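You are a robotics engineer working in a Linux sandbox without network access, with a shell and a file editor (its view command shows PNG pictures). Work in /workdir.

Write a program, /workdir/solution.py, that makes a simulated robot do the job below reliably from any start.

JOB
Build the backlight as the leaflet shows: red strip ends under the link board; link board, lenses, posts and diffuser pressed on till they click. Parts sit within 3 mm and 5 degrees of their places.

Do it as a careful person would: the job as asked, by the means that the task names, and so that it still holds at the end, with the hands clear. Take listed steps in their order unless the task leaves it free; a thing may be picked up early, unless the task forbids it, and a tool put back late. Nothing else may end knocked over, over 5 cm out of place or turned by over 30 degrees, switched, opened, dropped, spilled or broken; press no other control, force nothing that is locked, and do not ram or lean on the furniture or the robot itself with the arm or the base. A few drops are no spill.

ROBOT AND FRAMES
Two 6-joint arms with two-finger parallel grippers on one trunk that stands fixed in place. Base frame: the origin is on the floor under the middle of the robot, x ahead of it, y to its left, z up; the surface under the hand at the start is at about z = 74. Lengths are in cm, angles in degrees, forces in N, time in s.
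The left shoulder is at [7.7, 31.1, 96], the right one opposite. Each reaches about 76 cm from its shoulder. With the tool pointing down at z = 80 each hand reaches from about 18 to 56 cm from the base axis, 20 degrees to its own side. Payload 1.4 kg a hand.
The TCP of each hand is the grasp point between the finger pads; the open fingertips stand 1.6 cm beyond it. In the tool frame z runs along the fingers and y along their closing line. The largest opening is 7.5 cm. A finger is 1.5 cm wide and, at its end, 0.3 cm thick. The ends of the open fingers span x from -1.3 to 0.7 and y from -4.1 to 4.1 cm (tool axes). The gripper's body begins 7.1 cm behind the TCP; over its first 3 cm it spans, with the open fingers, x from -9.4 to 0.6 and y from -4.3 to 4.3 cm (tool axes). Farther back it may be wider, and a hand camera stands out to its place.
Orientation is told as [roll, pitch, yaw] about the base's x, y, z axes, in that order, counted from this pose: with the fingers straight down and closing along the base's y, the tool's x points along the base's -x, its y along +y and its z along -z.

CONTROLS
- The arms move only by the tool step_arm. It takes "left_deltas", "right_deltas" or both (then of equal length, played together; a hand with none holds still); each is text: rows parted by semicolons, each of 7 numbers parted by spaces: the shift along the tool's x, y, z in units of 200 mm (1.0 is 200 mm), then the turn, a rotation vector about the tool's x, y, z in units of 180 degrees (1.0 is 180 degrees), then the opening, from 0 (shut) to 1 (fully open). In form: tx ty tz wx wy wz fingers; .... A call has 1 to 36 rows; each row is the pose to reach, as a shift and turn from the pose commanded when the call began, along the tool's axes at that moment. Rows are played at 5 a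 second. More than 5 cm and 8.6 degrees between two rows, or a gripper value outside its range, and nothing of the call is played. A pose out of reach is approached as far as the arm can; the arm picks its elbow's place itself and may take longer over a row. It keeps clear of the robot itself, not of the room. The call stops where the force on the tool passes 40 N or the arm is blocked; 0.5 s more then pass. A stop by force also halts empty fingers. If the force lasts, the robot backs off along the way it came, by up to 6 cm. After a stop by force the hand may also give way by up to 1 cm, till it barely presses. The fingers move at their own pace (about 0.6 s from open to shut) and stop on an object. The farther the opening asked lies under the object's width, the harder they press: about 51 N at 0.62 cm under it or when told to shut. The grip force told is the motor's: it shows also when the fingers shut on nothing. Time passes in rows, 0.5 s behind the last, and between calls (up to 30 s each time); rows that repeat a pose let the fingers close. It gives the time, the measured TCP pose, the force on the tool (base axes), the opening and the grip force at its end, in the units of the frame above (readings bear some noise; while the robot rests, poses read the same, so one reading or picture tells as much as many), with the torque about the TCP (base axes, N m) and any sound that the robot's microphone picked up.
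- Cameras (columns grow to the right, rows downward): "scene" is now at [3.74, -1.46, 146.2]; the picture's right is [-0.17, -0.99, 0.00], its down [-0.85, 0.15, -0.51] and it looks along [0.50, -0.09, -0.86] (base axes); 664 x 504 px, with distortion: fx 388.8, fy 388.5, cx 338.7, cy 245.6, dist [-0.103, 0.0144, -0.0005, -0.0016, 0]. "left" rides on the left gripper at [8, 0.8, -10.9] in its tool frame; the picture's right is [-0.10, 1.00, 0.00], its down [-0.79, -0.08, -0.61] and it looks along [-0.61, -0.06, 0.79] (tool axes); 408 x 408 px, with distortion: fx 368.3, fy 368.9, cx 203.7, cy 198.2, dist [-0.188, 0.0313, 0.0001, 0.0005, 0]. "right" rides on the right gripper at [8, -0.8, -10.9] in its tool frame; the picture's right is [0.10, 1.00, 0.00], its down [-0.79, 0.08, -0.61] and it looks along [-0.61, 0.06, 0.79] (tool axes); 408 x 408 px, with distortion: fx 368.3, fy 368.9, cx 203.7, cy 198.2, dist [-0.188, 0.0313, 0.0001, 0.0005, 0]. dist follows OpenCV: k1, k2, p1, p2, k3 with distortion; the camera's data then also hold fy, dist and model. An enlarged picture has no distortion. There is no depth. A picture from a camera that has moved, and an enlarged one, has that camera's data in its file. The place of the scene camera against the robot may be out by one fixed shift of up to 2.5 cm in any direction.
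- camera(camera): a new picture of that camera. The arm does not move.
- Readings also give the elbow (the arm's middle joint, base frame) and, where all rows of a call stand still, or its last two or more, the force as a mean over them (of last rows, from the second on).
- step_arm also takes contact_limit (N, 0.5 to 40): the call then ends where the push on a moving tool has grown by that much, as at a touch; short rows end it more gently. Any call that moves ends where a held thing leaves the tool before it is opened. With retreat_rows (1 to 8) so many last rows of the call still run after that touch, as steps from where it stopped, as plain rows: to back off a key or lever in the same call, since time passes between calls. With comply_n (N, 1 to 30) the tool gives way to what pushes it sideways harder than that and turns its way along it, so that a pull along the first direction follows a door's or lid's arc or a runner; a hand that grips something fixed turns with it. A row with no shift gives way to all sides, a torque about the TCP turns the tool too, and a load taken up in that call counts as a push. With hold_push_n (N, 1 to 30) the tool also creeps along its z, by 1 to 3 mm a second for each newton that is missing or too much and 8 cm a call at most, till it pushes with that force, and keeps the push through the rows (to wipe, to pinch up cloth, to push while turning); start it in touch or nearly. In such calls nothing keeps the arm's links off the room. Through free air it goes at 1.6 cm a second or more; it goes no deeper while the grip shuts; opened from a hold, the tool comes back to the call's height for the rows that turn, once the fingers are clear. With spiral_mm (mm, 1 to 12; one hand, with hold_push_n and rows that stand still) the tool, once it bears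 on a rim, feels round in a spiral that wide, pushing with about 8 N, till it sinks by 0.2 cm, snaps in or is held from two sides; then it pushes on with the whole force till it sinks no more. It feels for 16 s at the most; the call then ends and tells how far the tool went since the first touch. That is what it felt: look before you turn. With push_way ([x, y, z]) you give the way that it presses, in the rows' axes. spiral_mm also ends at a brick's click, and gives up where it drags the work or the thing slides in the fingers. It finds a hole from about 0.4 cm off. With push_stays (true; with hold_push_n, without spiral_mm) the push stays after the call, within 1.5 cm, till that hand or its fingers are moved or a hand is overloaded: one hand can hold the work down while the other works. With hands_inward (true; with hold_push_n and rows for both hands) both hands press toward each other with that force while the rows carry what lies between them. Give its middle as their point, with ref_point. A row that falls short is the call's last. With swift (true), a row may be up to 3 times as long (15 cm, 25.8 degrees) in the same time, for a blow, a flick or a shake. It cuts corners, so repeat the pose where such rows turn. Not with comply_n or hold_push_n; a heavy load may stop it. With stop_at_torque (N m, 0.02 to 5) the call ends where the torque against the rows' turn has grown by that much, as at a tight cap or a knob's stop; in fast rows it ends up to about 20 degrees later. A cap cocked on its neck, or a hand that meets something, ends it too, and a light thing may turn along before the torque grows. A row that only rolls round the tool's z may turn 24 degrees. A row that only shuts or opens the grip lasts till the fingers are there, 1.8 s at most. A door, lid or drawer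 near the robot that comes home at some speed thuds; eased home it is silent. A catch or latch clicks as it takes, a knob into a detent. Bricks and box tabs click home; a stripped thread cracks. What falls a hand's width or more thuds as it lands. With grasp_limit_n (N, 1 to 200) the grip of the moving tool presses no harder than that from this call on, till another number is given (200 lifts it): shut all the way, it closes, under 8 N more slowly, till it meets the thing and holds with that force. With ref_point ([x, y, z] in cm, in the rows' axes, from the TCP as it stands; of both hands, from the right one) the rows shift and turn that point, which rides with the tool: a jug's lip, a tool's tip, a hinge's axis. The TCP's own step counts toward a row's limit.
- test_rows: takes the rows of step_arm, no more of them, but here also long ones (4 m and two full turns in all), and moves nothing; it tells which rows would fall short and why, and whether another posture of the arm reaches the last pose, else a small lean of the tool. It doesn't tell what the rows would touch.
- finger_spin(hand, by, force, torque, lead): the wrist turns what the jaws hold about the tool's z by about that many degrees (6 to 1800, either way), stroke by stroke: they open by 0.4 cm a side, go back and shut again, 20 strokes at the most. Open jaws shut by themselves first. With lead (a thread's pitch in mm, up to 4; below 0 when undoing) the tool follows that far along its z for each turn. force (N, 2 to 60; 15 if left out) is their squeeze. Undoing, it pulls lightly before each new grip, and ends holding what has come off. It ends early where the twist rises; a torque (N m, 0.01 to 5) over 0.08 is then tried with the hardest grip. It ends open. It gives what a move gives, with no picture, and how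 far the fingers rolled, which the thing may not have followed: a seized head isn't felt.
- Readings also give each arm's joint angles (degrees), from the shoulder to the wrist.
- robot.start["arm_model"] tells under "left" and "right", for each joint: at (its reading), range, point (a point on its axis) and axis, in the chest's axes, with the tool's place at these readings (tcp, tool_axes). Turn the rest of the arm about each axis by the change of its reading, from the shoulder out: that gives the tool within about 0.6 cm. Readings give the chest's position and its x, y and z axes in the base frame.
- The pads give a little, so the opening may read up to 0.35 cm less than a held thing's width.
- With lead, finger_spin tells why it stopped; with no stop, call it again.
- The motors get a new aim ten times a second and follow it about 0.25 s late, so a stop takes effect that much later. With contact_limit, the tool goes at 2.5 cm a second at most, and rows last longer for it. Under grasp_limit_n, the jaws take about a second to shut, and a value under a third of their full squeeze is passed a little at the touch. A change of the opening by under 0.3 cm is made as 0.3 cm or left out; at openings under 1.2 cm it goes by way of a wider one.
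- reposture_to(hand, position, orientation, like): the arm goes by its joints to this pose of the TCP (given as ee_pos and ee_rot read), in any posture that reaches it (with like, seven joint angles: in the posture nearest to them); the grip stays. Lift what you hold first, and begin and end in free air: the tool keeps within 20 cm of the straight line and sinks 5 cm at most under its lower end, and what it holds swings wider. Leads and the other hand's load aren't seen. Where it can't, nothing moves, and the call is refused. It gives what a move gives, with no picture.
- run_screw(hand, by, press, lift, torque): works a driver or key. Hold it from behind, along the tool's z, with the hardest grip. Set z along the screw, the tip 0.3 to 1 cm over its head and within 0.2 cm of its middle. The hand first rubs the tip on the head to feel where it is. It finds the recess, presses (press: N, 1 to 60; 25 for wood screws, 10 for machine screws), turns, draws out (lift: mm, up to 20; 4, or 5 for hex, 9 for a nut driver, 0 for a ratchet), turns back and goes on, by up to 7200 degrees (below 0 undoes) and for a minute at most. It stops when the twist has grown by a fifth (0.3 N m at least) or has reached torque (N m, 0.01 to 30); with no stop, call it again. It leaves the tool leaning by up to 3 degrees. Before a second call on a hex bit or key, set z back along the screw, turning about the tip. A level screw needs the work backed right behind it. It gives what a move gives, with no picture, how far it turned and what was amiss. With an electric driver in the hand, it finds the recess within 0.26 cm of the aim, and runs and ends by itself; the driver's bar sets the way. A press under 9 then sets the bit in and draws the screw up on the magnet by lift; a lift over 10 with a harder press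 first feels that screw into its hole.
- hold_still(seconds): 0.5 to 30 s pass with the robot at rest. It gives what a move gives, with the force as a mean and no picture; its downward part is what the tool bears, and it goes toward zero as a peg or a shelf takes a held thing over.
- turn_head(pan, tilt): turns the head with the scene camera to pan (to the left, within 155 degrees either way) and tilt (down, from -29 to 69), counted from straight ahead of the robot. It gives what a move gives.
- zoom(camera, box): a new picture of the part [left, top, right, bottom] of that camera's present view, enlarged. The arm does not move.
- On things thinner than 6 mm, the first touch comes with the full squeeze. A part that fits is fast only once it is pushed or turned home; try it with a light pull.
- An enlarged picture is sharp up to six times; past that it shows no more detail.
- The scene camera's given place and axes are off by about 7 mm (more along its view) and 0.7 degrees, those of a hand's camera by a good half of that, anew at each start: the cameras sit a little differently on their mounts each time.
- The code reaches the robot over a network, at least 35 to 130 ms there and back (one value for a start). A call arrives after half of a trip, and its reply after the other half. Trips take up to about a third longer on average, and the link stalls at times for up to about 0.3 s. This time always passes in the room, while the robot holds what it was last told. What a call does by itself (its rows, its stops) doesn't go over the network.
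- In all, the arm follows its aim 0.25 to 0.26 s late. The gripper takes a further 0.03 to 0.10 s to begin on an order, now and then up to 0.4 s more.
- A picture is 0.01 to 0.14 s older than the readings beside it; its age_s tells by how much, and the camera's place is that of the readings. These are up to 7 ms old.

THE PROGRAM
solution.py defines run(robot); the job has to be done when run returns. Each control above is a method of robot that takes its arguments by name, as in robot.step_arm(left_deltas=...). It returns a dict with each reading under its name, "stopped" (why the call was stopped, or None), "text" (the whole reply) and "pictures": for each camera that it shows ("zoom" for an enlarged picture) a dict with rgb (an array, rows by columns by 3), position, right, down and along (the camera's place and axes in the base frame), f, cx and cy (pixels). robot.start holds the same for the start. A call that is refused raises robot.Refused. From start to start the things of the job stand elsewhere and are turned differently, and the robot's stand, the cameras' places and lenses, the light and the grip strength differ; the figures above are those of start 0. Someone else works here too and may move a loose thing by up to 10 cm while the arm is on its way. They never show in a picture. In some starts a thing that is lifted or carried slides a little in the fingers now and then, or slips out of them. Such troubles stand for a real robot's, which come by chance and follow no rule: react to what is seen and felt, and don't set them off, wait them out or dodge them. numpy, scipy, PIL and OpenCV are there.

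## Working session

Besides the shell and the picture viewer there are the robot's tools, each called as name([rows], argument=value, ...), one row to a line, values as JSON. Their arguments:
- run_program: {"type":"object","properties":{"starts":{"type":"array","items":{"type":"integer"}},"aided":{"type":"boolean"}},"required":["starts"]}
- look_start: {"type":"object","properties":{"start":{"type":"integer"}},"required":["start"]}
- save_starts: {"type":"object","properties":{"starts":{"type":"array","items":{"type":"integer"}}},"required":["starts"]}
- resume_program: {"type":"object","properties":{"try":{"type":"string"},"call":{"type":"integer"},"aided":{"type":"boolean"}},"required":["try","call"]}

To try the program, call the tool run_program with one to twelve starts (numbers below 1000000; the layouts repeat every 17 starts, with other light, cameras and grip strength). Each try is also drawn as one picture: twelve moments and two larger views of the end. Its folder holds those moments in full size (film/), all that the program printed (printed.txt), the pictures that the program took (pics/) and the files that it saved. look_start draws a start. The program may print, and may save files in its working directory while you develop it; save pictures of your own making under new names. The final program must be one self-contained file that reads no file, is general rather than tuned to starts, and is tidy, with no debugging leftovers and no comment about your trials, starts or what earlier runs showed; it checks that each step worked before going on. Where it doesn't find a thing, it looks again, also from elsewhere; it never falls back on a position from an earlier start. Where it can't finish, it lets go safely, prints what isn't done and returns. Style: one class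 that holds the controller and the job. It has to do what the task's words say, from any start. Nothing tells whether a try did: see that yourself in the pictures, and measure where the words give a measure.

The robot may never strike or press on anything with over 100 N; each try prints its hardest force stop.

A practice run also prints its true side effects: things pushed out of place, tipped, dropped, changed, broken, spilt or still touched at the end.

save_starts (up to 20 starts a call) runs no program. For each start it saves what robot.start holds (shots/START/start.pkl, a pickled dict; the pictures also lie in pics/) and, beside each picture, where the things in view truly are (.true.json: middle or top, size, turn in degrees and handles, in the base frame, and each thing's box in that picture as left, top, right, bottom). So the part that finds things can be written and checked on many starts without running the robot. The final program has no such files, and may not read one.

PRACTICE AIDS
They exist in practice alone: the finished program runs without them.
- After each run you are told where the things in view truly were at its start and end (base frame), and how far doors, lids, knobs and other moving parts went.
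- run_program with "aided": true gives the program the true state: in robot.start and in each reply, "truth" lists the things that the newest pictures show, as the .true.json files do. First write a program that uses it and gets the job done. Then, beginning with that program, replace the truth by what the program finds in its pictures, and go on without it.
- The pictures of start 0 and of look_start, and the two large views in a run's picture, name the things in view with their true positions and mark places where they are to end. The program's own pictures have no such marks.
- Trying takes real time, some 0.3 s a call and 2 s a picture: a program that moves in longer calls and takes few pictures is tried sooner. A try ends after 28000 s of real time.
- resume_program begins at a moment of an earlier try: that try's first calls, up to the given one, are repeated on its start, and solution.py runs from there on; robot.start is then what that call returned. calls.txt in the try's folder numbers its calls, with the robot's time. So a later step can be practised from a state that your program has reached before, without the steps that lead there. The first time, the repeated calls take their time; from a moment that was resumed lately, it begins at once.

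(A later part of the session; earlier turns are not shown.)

```bash
cd /workdir; sed -n 343,488p src/p1_geom.py; sed -n 1,62p src/p2_models.py
```

```text
    down, right = (g.reshape(-1, 3) * max(step, 2.5) / cell for g in np.gradient(smooth, axis=(0, 1)))
    nx, ny = normal.astype(np.float32).T[:, :, None]
    signed = np.hstack([shade * nx, shade * ny]).astype(np.float32) @ np.hstack([right, down]).T
    tensor = np.stack([right * right, 2 * right * down, down * down]).sum(axis=2)
    response = np.where(shade.any(axis=1)[:, None], signed, np.sqrt(abs(np.hstack([nx * nx, nx * ny, ny * ny]) @ tensor)))
    response = np.clip(response, -0.05, None)
    response /= abs(response) + 0.15
    response[:, ~inside(picture, grid).ravel()] = 0.1
    at = np.clip((spots - low.astype(np.float32)) / cell + 0.5, 0, cells - 1).astype(np.int32)
    score = response[np.arange(len(pick)), at[..., 1] * cells[0] + at[..., 0]].mean(axis=1)
    best = np.argmax(score - 0.004 * (lattice ** 2).sum(axis=1))
    return twists[best], (ways * np.minimum(1, 0.55 * step / reach) ** 2) @ ways.T, step


def edge_offsets(picture, line, width):
    """How far outward of each outline point its edge lies, how clear it is, and whether its inner side is the brighter."""
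    steps = np.arange(-5, 5.1, 0.5)
    profile = sample(picture.smooth, line.pixels[:, None] + steps[:, None] * line.normal[:, None])
    profile /= profile.mean(axis=1, keepdims=True)
    change, steps = profile[:, 2:] - profile[:, :-2], steps[1:-1]
    response = np.where(line.shade.any(axis=1)[:, None], (change * line.shade[:, None]).sum(axis=2), norm(change))
    before, middle, after = response[:, :-2], response[:, 1:-1], response[:, 2:]
    merit = np.where((middle >= before) & (middle > after), np.sqrt(np.maximum(middle, 0)), 0)
    merit *= np.exp(-0.5 * (steps[1:-1] / width) ** 2)
    at = np.arange(len(merit)), merit.argmax(axis=1)
    bend = np.minimum(before[at] + after[at] - 2 * middle[at], -1e-6)
    offsets = steps[1:-1][at[1]] + 0.5 * np.clip(0.5 * (before[at] - after[at]) / bend, -0.5, 0.5)
    inner, outer = (profile[at[0], np.clip(at[1] + 2 + side, 0, profile.shape[1] - 1)].mean(axis=1) for side in (-4, 4))
    polarity = np.tanh(3 * np.log(inner / outer))
    return offsets - BLOOM * polarity, np.clip((middle[at] - 0.012) / 0.04, 0, 1) * (merit[at] > 0), polarity


def match(picture, camera, body, where, spread, screens=()):
    """Lays a shape on the edges in a picture, starting from a pose with a given spread.

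    Gives the twist to the best pose, the information that the picture holds
    about it, and the share of the outline that found an edge.
    """
    twist, left = np.zeros(6), spread
    for _ in range(4):
        line = outline(picture, camera, body, nudged(where, twist), screens)
        if len(line.pixels) < 8:
            return None
        change, left, step = rough_match(picture, line, left)
        twist = twist + change
        if step < 1.6:
            break
    prior = np.linalg.inv(spread + 1e-10 * np.eye(6))
    for width in (2.5, 1.8, 1.3, 1.0):
        line = outline(picture, camera, body, nudged(where, twist), screens)
        if len(line.pixels) < 8:
            return None
        offsets, clear, polarity = edge_offsets(picture, line, width)
        # The seventh unknown is how much more than usual bright areas swell in this picture.
        rows = np.c_[np.einsum("ni,nij->nj", line.normal, line.motion), polarity]
        misses = offsets
        for _ in range(3):
            weights = clear / (1 + (misses / (0.5 * width)) ** 2) * min(2.0, 200 / len(rows))
            normal_matrix, pull = rows.T @ (rows * weights[:, None]), rows.T @ (weights * offsets)
            normal_matrix[6, 6] += 1 / 0.15 ** 2
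            change = np.linalg.solve(normal_matrix + np.pad(prior, (0, 1)), pull - np.r_[prior @ twist, 0])
            misses = offsets - rows @ change
        twist = twist + change[:6]
    information = normal_matrix[:6, :6] - np.outer(normal_matrix[6, :6], normal_matrix[6, :6]) / normal_matrix[6, 6]
    tolerance = np.clip(0.035 * picture.focal[0] / norm(where[:3, 3] - camera[:3, 3]), 1, 1.8)
    found = clear * (abs(misses) < tolerance) * (abs(offsets) < tolerance + 0.8)
    return Record(twist=twist, information=information, pull=(information + prior) @ twist, count=len(found),
                  share=np.average(found, weights=line.weight), surprise=twist @ prior @ twist, found=found, line=line)


def balanced(picture):
    """A picture's colours, scaled so that the blue table always looks the same."""
    red, green, blue = picture.rgb[::4, ::4].reshape(-1, 3).T
    table = (blue > 1.22 * green) & (green > 1.3 * red) & (blue > 70)
    if table.mean() < 0.04:
        return picture.rgb
    colour = np.median([red[table], green[table], blue[table]], axis=1)
    return picture.rgb * np.float32(110 / colour[1] * ((0.64, 1, 1.39) / (colour / colour[1])) ** 0.6)


def from_above(pictures, camera, low, high, cell):
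    """Pictures of one camera, redrawn as if it looked straight down: a plan of the table between two corners."""
    axes = np.diag([1.0, -1.0, -1.0])
    size = np.ceil((np.array(high) - low) / cell).astype(int)
    spots = np.dstack(np.broadcast_arrays(low[0] + cell * np.arange(size[0]), high[1] - cell * np.arange(size[1])[:, None], TABLE))
    rays = carry(inverse(camera), spots[::4, ::4])
    knots = np.dstack(np.meshgrid(np.arange(size[0]), np.arange(size[1]))) / 4
    rgb, total = np.zeros((*size[::-1], 3), np.float32), np.zeros(size[::-1], np.float32)
    for picture in pictures:
        pixels = sample(project(picture, rays).astype(np.float32), knots)
        weight = np.clip(np.minimum(pixels, picture.size - 1 - pixels).min(axis=-1), 0, 30).astype(np.float32)
        weight[-4:] = weight[:, -4:] = 0
        rgb += sample(balanced(picture), pixels) * weight[..., None]
        total += weight
    x, y, z = camera[:3, 3]
    plan = prepare({"rgb": rgb / np.maximum(total, 1e-6)[..., None], "position": (x, y, z), "right": X, "down": -Y,
                    "along": -Z, "f": (z - TABLE) / cell, "cx": (x - low[0]) / cell, "cy": (high[1] - y) / cell})
    plan.turned, plan.cell = pose(axes=camera[:3, :3].T @ axes), cell
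    plan.seen &= total > 5
    return plan


def colours(rgb):
    """Masks of the colours that tell the things apart, in a balanced picture."""
    red, green, blue = np.moveaxis(cv2.GaussianBlur(rgb, (0, 0), 0.8) + 1, -1, 0)
    warm, cool = red / green, blue / green
    plain = (abs(warm - 0.95) < 0.2) & (abs(cool - 1.04) < 0.13)
    return {"blue": (cool > 1.24) & (warm < 0.8), "plain": plain, "light": (red > 70) & (cool < 1.19),
            "white": plain & (green > 180), "dark": (green > 8) & (green < 90) & (cool < 1.2) & (abs(warm - 1) < 0.25),
            "red": warm > 2, "green": (warm < 0.75) & (cool < 0.9), "wood": (warm > 1.04) & (warm < 1.5) & (cool < 0.8)}


def table_top(plan):
    """The pixels of a plan that show bare table, and those within the table's outline."""
    blue = cv2.morphologyEx(np.uint8(colours(plan.rgb)["blue"] & plan.seen), cv2.MORPH_OPEN, disc(9))
    rims = cv2.findContours(blue, cv2.RETR_EXTERNAL, cv2.CHAIN_APPROX_SIMPLE)[0]
    rims = [rim for rim in rims if cv2.contourArea(rim) * plan.cell ** 2 > 300]
    if not rims:
        raise RuntimeError("the table is not in view")
    return blue > 0, cv2.fillConvexPoly(np.zeros_like(blue), cv2.convexHull(np.vstack(rims)), 1) > 0


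def pattern_peaks(masks, cell, pattern, step, count):
    """The best places of a pattern of coloured rectangles in a plan: score, pixel and yaw."""
    reach = max(np.hypot(max(map(abs, xs)), max(map(abs, ys))) for _, boxes in pattern for xs, ys in boxes) + 1.5
    coarse = max(1, round(reach / 40 / cell))
    half = int(reach / cell / coarse)
    xs, ys = np.meshgrid(*[np.arange(-half, half + 1) * cell * coarse] * 2)
    layers = [cv2.blur(masks[colour].astype(np.float32), (coarse, coarse), anchor=(0, 0))[::coarse, ::coarse]
              for colour, _ in pattern]
    best, yaws = np.full(layers[0].shape, -1, np.float32), np.zeros(layers[0].shape)
    for yaw in np.arange(0, 360 if pattern[-1][0] == "red" else 180, step):
        along, across, _ = np.moveaxis(np.dstack([xs, -ys, 0 * xs]) @ spin(yaw * Z), -1, 0)
        score = 0
        for layer, (_, boxes) in zip(layers, pattern):
            out = np.min([np.maximum(np.maximum(a - along, along - b), np.maximum(c - across, across - d))
                          for (a, b), (c, d) in boxes], axis=0)
            core, ring = np.clip(0.5 - out / cell / coarse, 0, 1), (out > 0.5) & (out < 1.5)
            score = score + cv2.filter2D(layer, -1, np.float32(core / core.sum() - 0.8 * ring / ring.sum()) / len(pattern),
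                                         borderType=cv2.BORDER_CONSTANT)
        yaws[score > best] = yaw
        best = np.maximum(best, score)
    for _ in range(count):
        _, score, _, spot = cv2.minMaxLoc(best)
        yield score, (np.array(spot) + 0.5) * coarse - 0.5, yaws[spot[::-1]]
        cv2.circle(best, spot, int(max(2.5, 0.3 * reach) / cell / coarse), -1, -1)


# ---------------------------------------------------------------- the parts
# Every part has its origin under its middle. The pan's socket is at its -x
# end and its label on its -y side; a strip's red end is at its -x end.

TABLE = 74.0
PAN_FLOOR, PAN_TOP, RIB_TOP, SOCKET_TOP = 0.45, 3.2, 1.08, 1.81
RIB_Y, SOCKET_X, SOCKET_Y = 4.2, -10.8, 1.7
STRIP_PINS, POST_PINS, LEDS = (-8.5, 7.0), (-5.0, 1.8, 8.6), (-6.0, -0.8, 4.4, 9.6)
STRIP_TOP, MAT_TOP = 0.18, 0.6
COVER_SPOTS = [(0, 0, 3.55), (0, 8.3, 4.45), (0, -8.3, 4.45), (13.3, 0, 4.45), (-13.3, 0, 4.45)]
FINGER_TIP = 1.6
PAD = np.array([(0.66, FINGER_TIP), (-0.5, FINGER_TIP), (-2.43, -0.8), (0.68, -0.8)])


def frame_sides(length, width, thickness):
    for side in (1, -1):
        yield span(0, length / 2), (side * (width / 2 - thickness), side * width / 2)
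        yield (side * (length / 2 - thickness), side * length / 2), span(0, width / 2)


def hole(x, y, z, radius, shade):
    return cone(x, y, span(z, 0.001), (radius, radius), shade, shortest=0.05)


def pan_shape():
    solids = [box(span(0, 13.4), span(0, 8.4), (0, PAN_FLOOR)),
              box(span(SOCKET_X, 0.77), span(0, 2.46), (PAN_FLOOR, SOCKET_TOP), DARK)]
    for sides, rim in zip(frame_sides(26.9, 16.91, 0.275), frame_sides(26.9, 16.91, 0.2)):
        wall = box(*sides, (PAN_FLOOR, PAN_TOP - 0.01), DARK, shortest=5, step=0.7)
        wall.edges = wall.edges[(abs(wall.edges[:, :3]) < (13.4, 8.4, 1)).all(axis=1)]
        solids += [wall, box(*rim, (PAN_TOP - 0.01, PAN_TOP), LIGHT, shortest=5, step=0.7)]
    for side in (1, -1):
        solids.append(box((-11.6, 11.2), span(side * RIB_Y, 0.55), (PAN_FLOOR, RIB_TOP)))
        solids += peg(SOCKET_X, side * SOCKET_Y, (SOCKET_TOP, 2.13, 2.32), (0.25, 0.09), YELLOW)
        for x in STRIP_PINS:
            solids += peg(x, side * RIB_Y, (RIB_TOP, 1.44, 1.58), (0.197, 0.093), YELLOW)
    for x in POST_PINS:
        solids += peg(x, 0, (PAN_FLOOR, 0.84, 1.05), (0.276, 0.115), DARK)
    return shape(solids)


def strip_shape():
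    return shape([box((-11.52, 11.46), span(0, 0.892), (0, STRIP_TOP), LIGHT, shortest=1, step=0.45),
                  box((-11.49, -10.135), span(0, 0.782), (STRIP_TOP, 0.66), RED)]
                 + [hole(x, 0, STRIP_TOP, 0.285, DARK) for x in STRIP_PINS]
                 + [piece for x in LEDS for piece in peg(x, 0, (STRIP_TOP, 0.295, 0.465), (0.284, 0.156), YELLOW)])


def board_shape():
    return shape([box(span(0, 0.795), span(0, 5.1), (0, 0.32), GREEN, shortest=1)]
                 + [box(span(0, 0.788), span(y, 0.88), (0.32, 1.07), LIGHT, creases=0.3) for y in (-4.19, 0, 4.19)]
                 + [hole(0, y, 0.32, 0.31, tuple(-part for part in GREEN)) for y in (-SOCKET_Y, SOCKET_Y)])


def lens_shape():
    return shape([cone(0, 0, (0, 0.82), (0.9, 0.9), ANY, creases=1.0, sides=32),
                  cone(0, 0, (0.82, 1.05), (0.87, 0.5), sides=12)])


def post_shape():
```

```bash
cd /workdir; cat src/p3_base.py
```

```text
# ---------------------------------------------------------------- the robot

FULL_OPENING = 7.5
STIFFNESS = np.array([1.3, 1.25, 1.5, 0.2, 0.2, 0.2])      # N m per degree
TRAIL = np.array([[0.16, 0.95, 0.33, 0.35, 0.37, 0.33], [0.18, 0.73, 0.3, 0.28, 0.37, 0.3]])    # of a joint, either way
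# A joint truly stands off its reading by an offset, by flex under weight, by backlash, and by a drifting rest.
JOINT_ERROR_MEAN = np.array([[0] * 6, [0, 0.05, 0.05, 0.38, 0.2, 0], [0.13, 0.04, 0, 0.02, 0.05, 0.06], [0] * 6])
JOINT_ERROR_SPREAD = np.array([[0.7, 0.7, 0.9, 1.7, 1.4, 2.0], [0.01, 0.03, 0.08, 0.2, 0.5, 0.3],
                               [0.06, 0.03, 0.03, 0.04, 0.05, 0.06], [0.08, 0.06, 0.06, 0.12, 0.12, 0.15]])
BASE_SPREAD = np.array([0.9, 0.4, 0.5, 0.2, 0.6, 0.1])
# Doubts, as spreads of a pose: of a loose part that is not quite where it was, and of a held one.
ASTRAY = np.array([0.6, 0.6, 0.25, 6, 6, 10])
CREPT, SLID = np.array([0.03, 0.01, 0.03, 0.2, 0.6, 0.2]), np.array([0.35, 0.03, 0.35, 2, 10, 2])
DETOUR, DRAG = 8, 5.0    # cost of setting a part down on its way; length of a drag
PARKED = {"left": pose((26, 43, 100), DOWN), "right": pose((18, -55, 100), spin(-60 * Z) @ DOWN)}
ASIDE = {"left": np.array([38, 30, 92.0]), "right": np.array([36, -50, 92.0])}    # where a hand waits with a part
CLEAR_SPOT = np.array([38.0, 0.0, 0.0])    # a path that would meet something is bent toward this spot
CRUISE, APPROACH = TABLE + 6, 4.6          # lowest height on the way across; height of the first look over a goal
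FARTHEST = 81.0                            # no hand gets to a part that lies farther ahead
HOVER = 0.55                               # height over its entry at which a part is lined up
SIGHT = np.array([-0.45, 0.0, 0.89])       # tool axes: where a hand camera sees well, just ahead of the fingers
TILES = [[u, v, u + 224, v + 170] for v in (100, 250) for u in (30, 235, 440)]    # of the scene camera's view


class Backlight:
    """Controller and job. One Kalman filter holds the errors of arms and cameras and the poses of all parts."""

    def __init__(self, robot):
        self.robot = robot
        self.reply = robot.start
        self.clicks = 0
        self.covariance = np.zeros((0, 0))
        self.nodes, self.numbers = [], itertools.count()
        self.head = self.pan = None
        self.ground = np.full(MAP_SIZE, TABLE, np.float32)
        self.bare, self.beyond = np.zeros((2, *MAP_SIZE), bool)
        self.arms = {hand: self.new_arm(hand) for hand in SIDE}
        self.seats = seats()
        self.setbacks, self.detour, self.rolls = [], DETOUR, itertools.cycle((0, 70, -70))
        self.up_to_date = self.oriented = self.closed = False

    def note(self, text):
        print(f"{self.reply['time_s']:4.0f} s  {text}")

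    def call(self, control, **arguments):
        """Calls a control of the robot, keeps its readings and listens for clicks."""
        try:
            reply = getattr(self.robot, control)(**arguments)
        except self.robot.Refused as refusal:
            raise RuntimeError(f"{control} was refused: {refusal}") from refusal
        heard = str(reply.get("heard"))
        self.clicks += ("snap" in heard or "click" in heard) - ("pop" in heard)
        if "left_ee_pos" in reply:
            self.reply = reply
        return reply

    def attempt(self, step, *arguments):
        """Tries a step and notes what goes wrong in it. Tells whether it went through."""
        try:
            step(*arguments)
        except RuntimeError as mishap:
            self.note(mishap)
            return False
        return True

    # ------------------------------------------------------------ what is known

    def new_node(self, kind, covariance, **fields):
        old, size = len(self.covariance), len(covariance)
        self.covariance = np.pad(self.covariance, (0, size))
        self.covariance[old:, old:] = covariance
        node = Record(number=next(self.numbers), kind=kind, slots=np.arange(old, old + size), **fields)
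        self.nodes.append(node)
        return node

    def new_thing(self, kind, local, spread, parent=None):
        return self.new_node(kind, np.diag(np.square(spread)), local=local, parent=parent)

    def new_arm(self, hand):
        tool = self.read_tool(hand)
        joints = solve_joints(hand, tool)
        base = self.new_thing("base", pose(shoulder(hand)), BASE_SPREAD)
        arm = self.new_node("arm", np.diag(JOINT_ERROR_SPREAD.ravel() ** 2), hand=hand, parent=base, joints=joints,
                            aim=joints, aim_known=True, errors=JOINT_ERROR_MEAN.copy(), slack=np.zeros(6),
                            trail=TRAIL.copy(), opening=FULL_OPENING, grasp=None)
        arm.lens = prepare(self.robot.start["pictures"][hand])
        arm.mount = inverse(tool) @ arm.lens.told
        arm.camera = self.new_thing("camera", arm.mount, [0.3] * 3 + [0.35] * 3, arm)
        return arm

    def forget(self, node):
        keep = np.setdiff1d(np.arange(len(self.covariance)), node.slots)
        self.covariance = self.covariance[np.ix_(keep, keep)]
        self.nodes.remove(node)
        for other in self.nodes:
            other.slots = np.searchsorted(keep, other.slots)

    def loosen(self, node, spread):
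        self.covariance[node.slots, node.slots] += np.square(spread)

    def reattach(self, thing, parent, where, spread):
        """Gives a thing a new parent and a pose (in the base frame) that owes nothing to earlier pictures."""
        thing.parent, thing.local = parent, inverse(self.where(parent)) @ where
        self.covariance[thing.slots, :] = self.covariance[:, thing.slots] = 0
        self.loosen(thing, spread)

    def tie(self, thing, witness):
        """A thing on the table whose place was told by a camera or a hand shares that one's error."""
        point = thing.local[:3, 3]
        sight = point - self.where(witness)[:3, 3] if witness.kind == "camera" else Z
        rows = self.sensitivity(witness, point)
        rows[:3] -= np.outer(sight / sight[2], rows[2])
        rows[3:5] = 0
        shared = rows @ self.covariance
        self.covariance[thing.slots, :] += shared
        self.covariance[:, thing.slots] += shared.T
        self.covariance[np.ix_(thing.slots, thing.slots)] += shared @ rows.T

    def error_terms(self, arm, joints):
        return np.array([np.ones(6), weight_torques(arm.hand, joints), arm.slack, np.ones(6)])

    def joint_errors(self, arm, joints):
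        return (arm.errors * self.error_terms(arm, joints)).sum(axis=0)

    def footing(self, arm):
        """Takes the arm's nominal poses to true ones."""
        return arm.parent.local @ pose(-shoulder(arm.hand))

    def true_joints(self, arm, tools):
        return solve_joints(arm.hand, inverse(self.footing(arm)) @ tools)

    def motor_joints(self, arm, tool):
        """The joint readings at which the tool truly has this pose."""
        joints = self.true_joints(arm, tool)
        return joints - self.joint_errors(arm, joints)

    def where(self, node):
        if node is None:
            return np.eye(4)
        if node.kind == "arm":
            return self.footing(node) @ forward(node.hand, node.joints + self.joint_errors(node, node.joints))
        return self.where(node.parent) @ node.local

    def sensitivity(self, node, point):
        """How a node moves, as a twist about a point, with each unknown of the filter."""
        rows = np.zeros((6, len(self.covariance)))
        while node is not None:
            if node.kind == "arm":
                points, axes, _ = linkage(node.hand, node.joints + self.joint_errors(node, node.joints))
                columns = twist_columns(axes, carry(self.footing(node), points), point)
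                rows[:, node.slots] = np.hstack([columns * term for term in self.error_terms(node, node.joints)])
            else:
                axes = self.where(node.parent)[:3, :3]
                rows[:3, node.slots[:3]] = axes
                rows[:, node.slots[3:]] = twist_columns(axes.T, self.where(node)[:3, 3], point)
            node = node.parent
        return rows

    def absorb(self, fit):
        self.loosen(fit.node, fit.doubt)
        gain = self.covariance @ fit.sensitivity.T @ np.linalg.inv(np.eye(6) + fit.information @ fit.spread)
        change = gain @ fit.pull
        self.covariance -= gain @ fit.information @ fit.sensitivity @ self.covariance
        self.covariance = (self.covariance + self.covariance.T) / 2
        for node in self.nodes:
            if node.kind == "arm":
                node.errors += change[node.slots].reshape(4, 6)
            else:
                node.local = nudged(node.local, change[node.slots])

    # ------------------------------------------------------------ looking

    def things(self, *kinds):
        return [node for node in self.nodes if node.kind in (kinds or SHAPES)]

    def fingers(self, arm, nearer=0.0):
        half = self.reply[arm.hand + "_width"] / 2 - nearer
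        return [(FINGERS[side], self.where(arm) @ pose(side * half * Y)) for side in (1, -1)]

    def robot_shapes(self, camera):
        """The shapes of the robot that may hide something from a camera."""
        if camera is not self.head:
            return self.fingers(camera.parent, 0.04) + [(PALM, self.where(camera.parent))]
        found = [(PLATE, np.eye(4))]
        for arm in self.arms.values():
            points = carry(self.footing(arm), linkage(arm.hand, arm.joints)[0])
            found += [(limb, pose(a, swing(Z, b - a))) for limb, a, b in zip(LIMBS, points[1:], points[2:])]
            found += self.fingers(arm) + [(GRIPPER, self.where(arm))]
        return found

    def screens(self, picture, node):
        """The shapes that may stand between the camera and a thing."""
        eye, found = self.where(picture.camera)[:3, 3], self.robot_shapes(picture.camera)
        sight = unit(self.where(node)[:3, 3] - eye)
        for thing in self.things():
            body, where = SHAPES[thing.kind], self.where(thing)
            if thing is not node and norm(np.cross(where[:3, 3] - eye, sight)) < body.radius + SHAPES[node.kind].radius:
                found.append((body, where))
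        return found

    def compare(self, picture, node, doubt=0, body=None, where=None):
        """Matches a node with a picture; doubt is a spread added to its own for this search."""
        finger = body is not None
        body, where = (body, where) if finger else (SHAPES[node.kind], self.where(node))
        camera = self.where(picture.camera) @ picture.turned
        if not inside(picture, project(picture, carry(inverse(camera) @ where, body.edges[::5, :3]))).any():
            return None
        rows = self.sensitivity(node, where[:3, 3]) - self.sensitivity(picture.camera, where[:3, 3])
        doubt = np.zeros(len(node.slots)) + doubt
        own = rows[:, node.slots] * doubt
        spread = rows @ self.covariance @ rows.T + own @ own.T + np.diag([0.015] * 3 + [0.06] * 3) ** 2
        fit = match(picture, camera, body, where, spread, [] if finger else self.screens(picture, node))
        if fit:
            fit.node, fit.doubt, fit.sensitivity, fit.spread = node, doubt, rows, spread
            if node.kind == "lens" and node.parent is None and not right_way_up(picture, camera, nudged(where, fit.twist)):
                fit.share *= 0.6
        return fit

    def observe(self, picture, node, doubt=0, least=0.62, **finger):
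        """Takes in what a picture shows of a node. Tells whether it is there, or None where it is out of sight."""
        fit = self.compare(picture, node, doubt, **finger)
        if not fit or fit.count < 24:
            return None
        if fit.share < least or fit.surprise > 30:
            return False
        self.absorb(fit)
        return True

    def snap(self, arm, point=None, half=95):
        """A picture of a hand's camera: its whole view, or enlarged round a point."""
        if point is None:
            picture = self.call("camera", camera=arm.hand)["pictures"][arm.hand]
        else:
            pixel = project(arm.lens, carry(inverse(self.where(arm.camera)), point))
            pixel = np.clip(pixel, half, arm.lens.size - 1 - half).astype(int).tolist()
            box_ = [middle + side * half for side in (-1, 1) for middle in pixel]
            picture = self.call("zoom", camera=arm.hand, box=box_)["pictures"]["zoom"]
        picture = prepare(picture)
        picture.camera, picture.turned = arm.camera, np.eye(4)
        return picture

    def take_in(self, picture, but=None):
        """Observes the things in a picture, the large ones first, and drops small ones that are plainly not there."""
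        for thing in sorted(self.things(), key=lambda thing: (thing is not self.pan, -SHAPES[thing.kind].radius)):
            if thing is not but and self.observe(picture, thing) is False and thing.kind in ROUND and not thing.parent:
                if self.observe(picture, thing, ASTRAY, least=0.7) is False:
                    self.forget(thing)
                    self.up_to_date &= self.missing(thing.kind) <= 0

    def look_at(self, arm, thing, point=None, half=95):
        """Takes in a new picture, with one thing last. Tells whether that one is there, or None."""
        picture = self.snap(arm, point, half)
        self.take_in(picture, thing)
        return picture, self.observe(picture, thing)

    # ------------------------------------------------------------ moving

    def read_tool(self, hand):
        turn = Rotation.from_euler("xyz", self.reply[hand + "_ee_rot"], degrees=True).as_matrix()
        return pose(self.reply[hand + "_ee_pos"], turn @ DOWN)

    def track(self, arm, joints):
        """Takes new joint readings: backlash is taken up, and the drifting errors lose their memory."""
        change = joints - arm.joints
        arm.joints, arm.slack = joints, np.clip(arm.slack - change / 0.2, -1, 1)
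        kept = np.exp(-np.minimum(abs(change), 0.5) / 3 - norm(change) / 40)
        slots = arm.slots[-6:]
        arm.errors[-1] *= kept
        self.covariance[slots, :] *= kept[:, None]
        self.covariance[:, slots] *= kept
        self.covariance[slots, slots] += (1 - kept ** 2) * JOINT_ERROR_SPREAD[-1] ** 2

    def play(self, arm, path):
        """Plays joint aims, one to a row."""
        for first in range(0, len(path), 36):
            rows, back = path[first:first + 36], inverse(forward(arm.hand, arm.aim))
            steps = [back @ forward(arm.hand, joints) for joints in rows]
            numbers = [(*step[:3, 3] / 20, *spin_of(step) / 180, arm.opening / FULL_OPENING) for step in steps]
            text = ";".join(" ".join(f"{number:.6f}" for number in row) for row in numbers)
            reply = self.call("step_arm", **{arm.hand + "_deltas": text})
            stop = reply["stopped"] or ("out of reach" in reply["text"] and "a pose is out of reach")
            joints = solve_joints(arm.hand, self.read_tool(arm.hand))
            if len(rows) > 1:
                self.track(arm, joints - rows[-1] + rows[-2])
            self.track(arm, joints)
            arm.aim = rows[-1]
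            if stop:    # both arms then aim at where they are
                for each in self.arms.values():
                    each.aim, each.aim_known = each.joints, False
                raise RuntimeError(f"the {arm.hand} arm stopped: {stop}")

    def rows_along(self, arm, corners, pace=1.0):
        """Rows along a line of joint aims, easing in and out."""
        corners = np.array([arm.aim, *corners])
        tools = [forward(arm.hand, joints) for joints in corners]
        lengths = [max(norm(b[:3, 3] - a[:3, 3]) / 4.2, norm(spin_of(inverse(a) @ b)) / 7.4, abs(step).max() / 9, 1e-6)
                   for a, b, step in zip(tools, tools[1:], np.diff(corners, axis=0))]
        along = np.r_[0, np.cumsum(lengths)] / pace
        count = int(np.ceil(along[-1] + min(2, 3 * along[-1])))
        speeds = np.minimum(1, 0.35 * np.minimum(np.arange(count) + 1, count - np.arange(count)))
        while speeds.sum() < along[-1] and count > 1:
            speeds = np.insert(speeds, len(speeds) // 2, 1)
        marks = np.cumsum(speeds) / speeds.sum() * along[-1]
        return list(np.array([np.interp(marks, along, column) for column in corners.T]).T)

    def reach(self, arm, goal, via=(), pace=1.0, free=True):
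        """Brings the joint readings to a goal, aiming past it by what each joint trails."""
        before, last_leg = arm.joints, goal - (via[-1] if len(via) else arm.joints)
        way = (last_leg > 0).astype(int)
        ahead = arm.trail[way, range(6)]
        aim = np.where(abs(last_leg) > 0.04, goal + np.sign(last_leg) * ahead, goal if len(via) else arm.aim)
        rows = self.rows_along(arm, np.clip([*via, aim], JOINT_LOW + 0.3, JOINT_HIGH - 0.3), pace)
        self.play(arm, rows + rows[-1:])
        if free and not len(via):
            slid = (arm.joints - before) * np.sign(last_leg) > 0.08
            surplus = np.clip((arm.aim - arm.joints) * np.sign(last_leg), -0.3, TRAIL[0] + 0.7) - ahead
            arm.trail[way, range(6)] += np.where(slid, 0.3 * surplus, 0.6 * np.maximum(surplus, 0) * (abs(last_leg) > 0.04))

    def glide(self, arm, tool, pace=0.6, free=True):
        """A straight move of the tool to a true pose."""
        start = self.where(arm)
        twist = twist_to(tool, start)
        count = int(norm(twist[:3]) / 3)
        via = [self.motor_joints(arm, nudged(start, twist * k / (count + 1))) for k in range(1, count + 1)]
        self.reach(arm, self.motor_joints(arm, tool), via, pace, free)

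    def bulk(self, arm):
        """Points round a hand and what it holds, in the tool's frame."""
        if not arm.grasp:
            return hand_points(arm.opening)
        thing = arm.grasp.thing
        return np.vstack([hand_points(arm.grasp.width), carry(thing.local, SHAPES[thing.kind].points)])

    def travel(self, arm, tool):
        """Up, across and down to a true pose, round the robot's plate and the tall things."""
        self.regain_aim(arm)
        start, goal = self.true_joints(arm, np.array([self.where(arm), tool]))
        count, points = int(abs(goal - start).max() / 6) + 1, self.bulk(arm)
        step = twist_to(tool, self.where(arm))
        if norm(step * (1, 1, 0, 0.2, 0.2, 0.2)) < 2:
            return self.glide(arm, tool) if norm(step) > 0.01 else None
        tools = self.footing(arm) @ [forward(arm.hand, joints) for joints in np.linspace(start, goal, count + 1)]
        tools[:, 2, 3] = np.linspace(tools[0, 2, 3], tools[-1, 2, 3], count + 1)
        lifts = np.maximum(CRUISE - carry_each(tools, points)[..., 2].min(axis=1), 0)
        tools[:, 2, 3] += lifts
        ways, bends = unit((CLEAR_SPOT - tools[:, :3, 3]) * (1, 0.5, 0)), np.zeros(count + 1)
        for _ in range(14):
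            bent = shifted(tools, ways * bends[:, None])
            bends[1:-1] += (hits_plate(bent, points) | (clearance(self.ground, bent, points) < 0))[1:-1]
        bends[1:-1] = np.max([bends[1:-1] + 1.5 * (bends[1:-1] > 0), bends[:-2] - 1, bends[2:] - 1], axis=0)
        via = [self.motor_joints(arm, step) for step in shifted(tools, ways * bends[:, None])]
        return self.reach(arm, self.motor_joints(arm, tool), via[int(lifts[0] < 0.3):len(via) - int(lifts[-1] < 0.3)])

    def park(self, arm):
        """Takes a hand out of the way of the other one and of the scene camera."""
        now, goal = self.where(arm), PARKED[arm.hand]
        if arm.grasp:
            turn = heading(ASIDE[arm.hand] - shoulder(arm.hand)) - SIDE[arm.hand] * arm.joints[0]
            goal = pose(ASIDE[arm.hand], spin(turn * Z) @ now[:3, :3])
        if norm(goal[:3, 3] - now[:3, 3]) > 4:
            self.travel(arm, goal)

    def park_both(self):
        for arm in self.arms.values():
            self.park(arm)

    def go(self, arm, tool):
        """Travels to a true pose, with the other hand out of the way."""
        for other in self.arms.values():
            if other is not arm:
                self.park(other)
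        self.travel(arm, tool)

    def regain_aim(self, arm):
        """After a stop the robot's own aim is unknown; a move by joints, in free air, sets it anew."""
        if not arm.aim_known:
            joints = np.clip(arm.joints, JOINT_LOW + 2, JOINT_HIGH - 2)
            tool = shifted(forward(arm.hand, joints), 0.5 * Z)
            turn = Rotation.from_matrix(tool[:3, :3] @ DOWN).as_euler("xyz", degrees=True)
            self.call("reposture_to", hand=arm.hand, position=tool[:3, 3].tolist(), orientation=turn.tolist(),
                      like=list(self.reply[arm.hand + "_joint angles"]))
            arm.aim, arm.aim_known = solve_joints(arm.hand, tool), True
            self.track(arm, solve_joints(arm.hand, self.read_tool(arm.hand)))

    def grip(self, arm, opening, rows=4):
        arm.opening = float(np.clip(opening, 0, FULL_OPENING))
        self.play(arm, [arm.aim] * rows)
        return self.reply[arm.hand + "_width"]

    def levers(self, arm, point):
        points, axes, _ = linkage(arm.hand, arm.joints + self.joint_errors(arm, arm.joints))
        return twist_columns(axes, carry(self.footing(arm), points), point)

    def trim(self, arm, point, miss, drop=0.0):
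        """Takes out a small level miss of a point by the wrist alone, while the shoulder may lower it."""
        levers = self.levers(arm, point)
        rows = levers[[0, 1, 5], 3:] * [[1], [1], [0.1]]
        change = np.linalg.solve(rows.T @ rows + 1e-4 * np.eye(3), rows.T @ (miss[0], miss[1], 0.1 * miss[5]))
        self.reach(arm, arm.joints + np.r_[0, -drop / levers[2, 1], 0, change], pace=0.4 if drop else 1, free=not drop)

    def lowered(self, arm, where, drop):
        """Where a pose that rides with the hand gets to when the shoulder alone lowers it."""
        lever = self.levers(arm, where[:3, 3])[:, 1]
        return nudged(where, -drop * lever / lever[2])

    def loaded(self, arm, force):
        """How far the soft joints must aim past their places for the fingertips to press down with a force."""
        lever = self.levers(arm, carry(self.where(arm), 1.3 * Z))[2]
        bends = -force * lever * 180 / np.pi / 100 / STIFFNESS
        return bends + np.clip(bends, -TRAIL[0], TRAIL[1])

    def push(self, arm, force, rows=3):
        path = self.rows_along(arm, [arm.joints + self.loaded(arm, force)], 0.5)
        self.play(arm, path + path[-1:] * rows)
```

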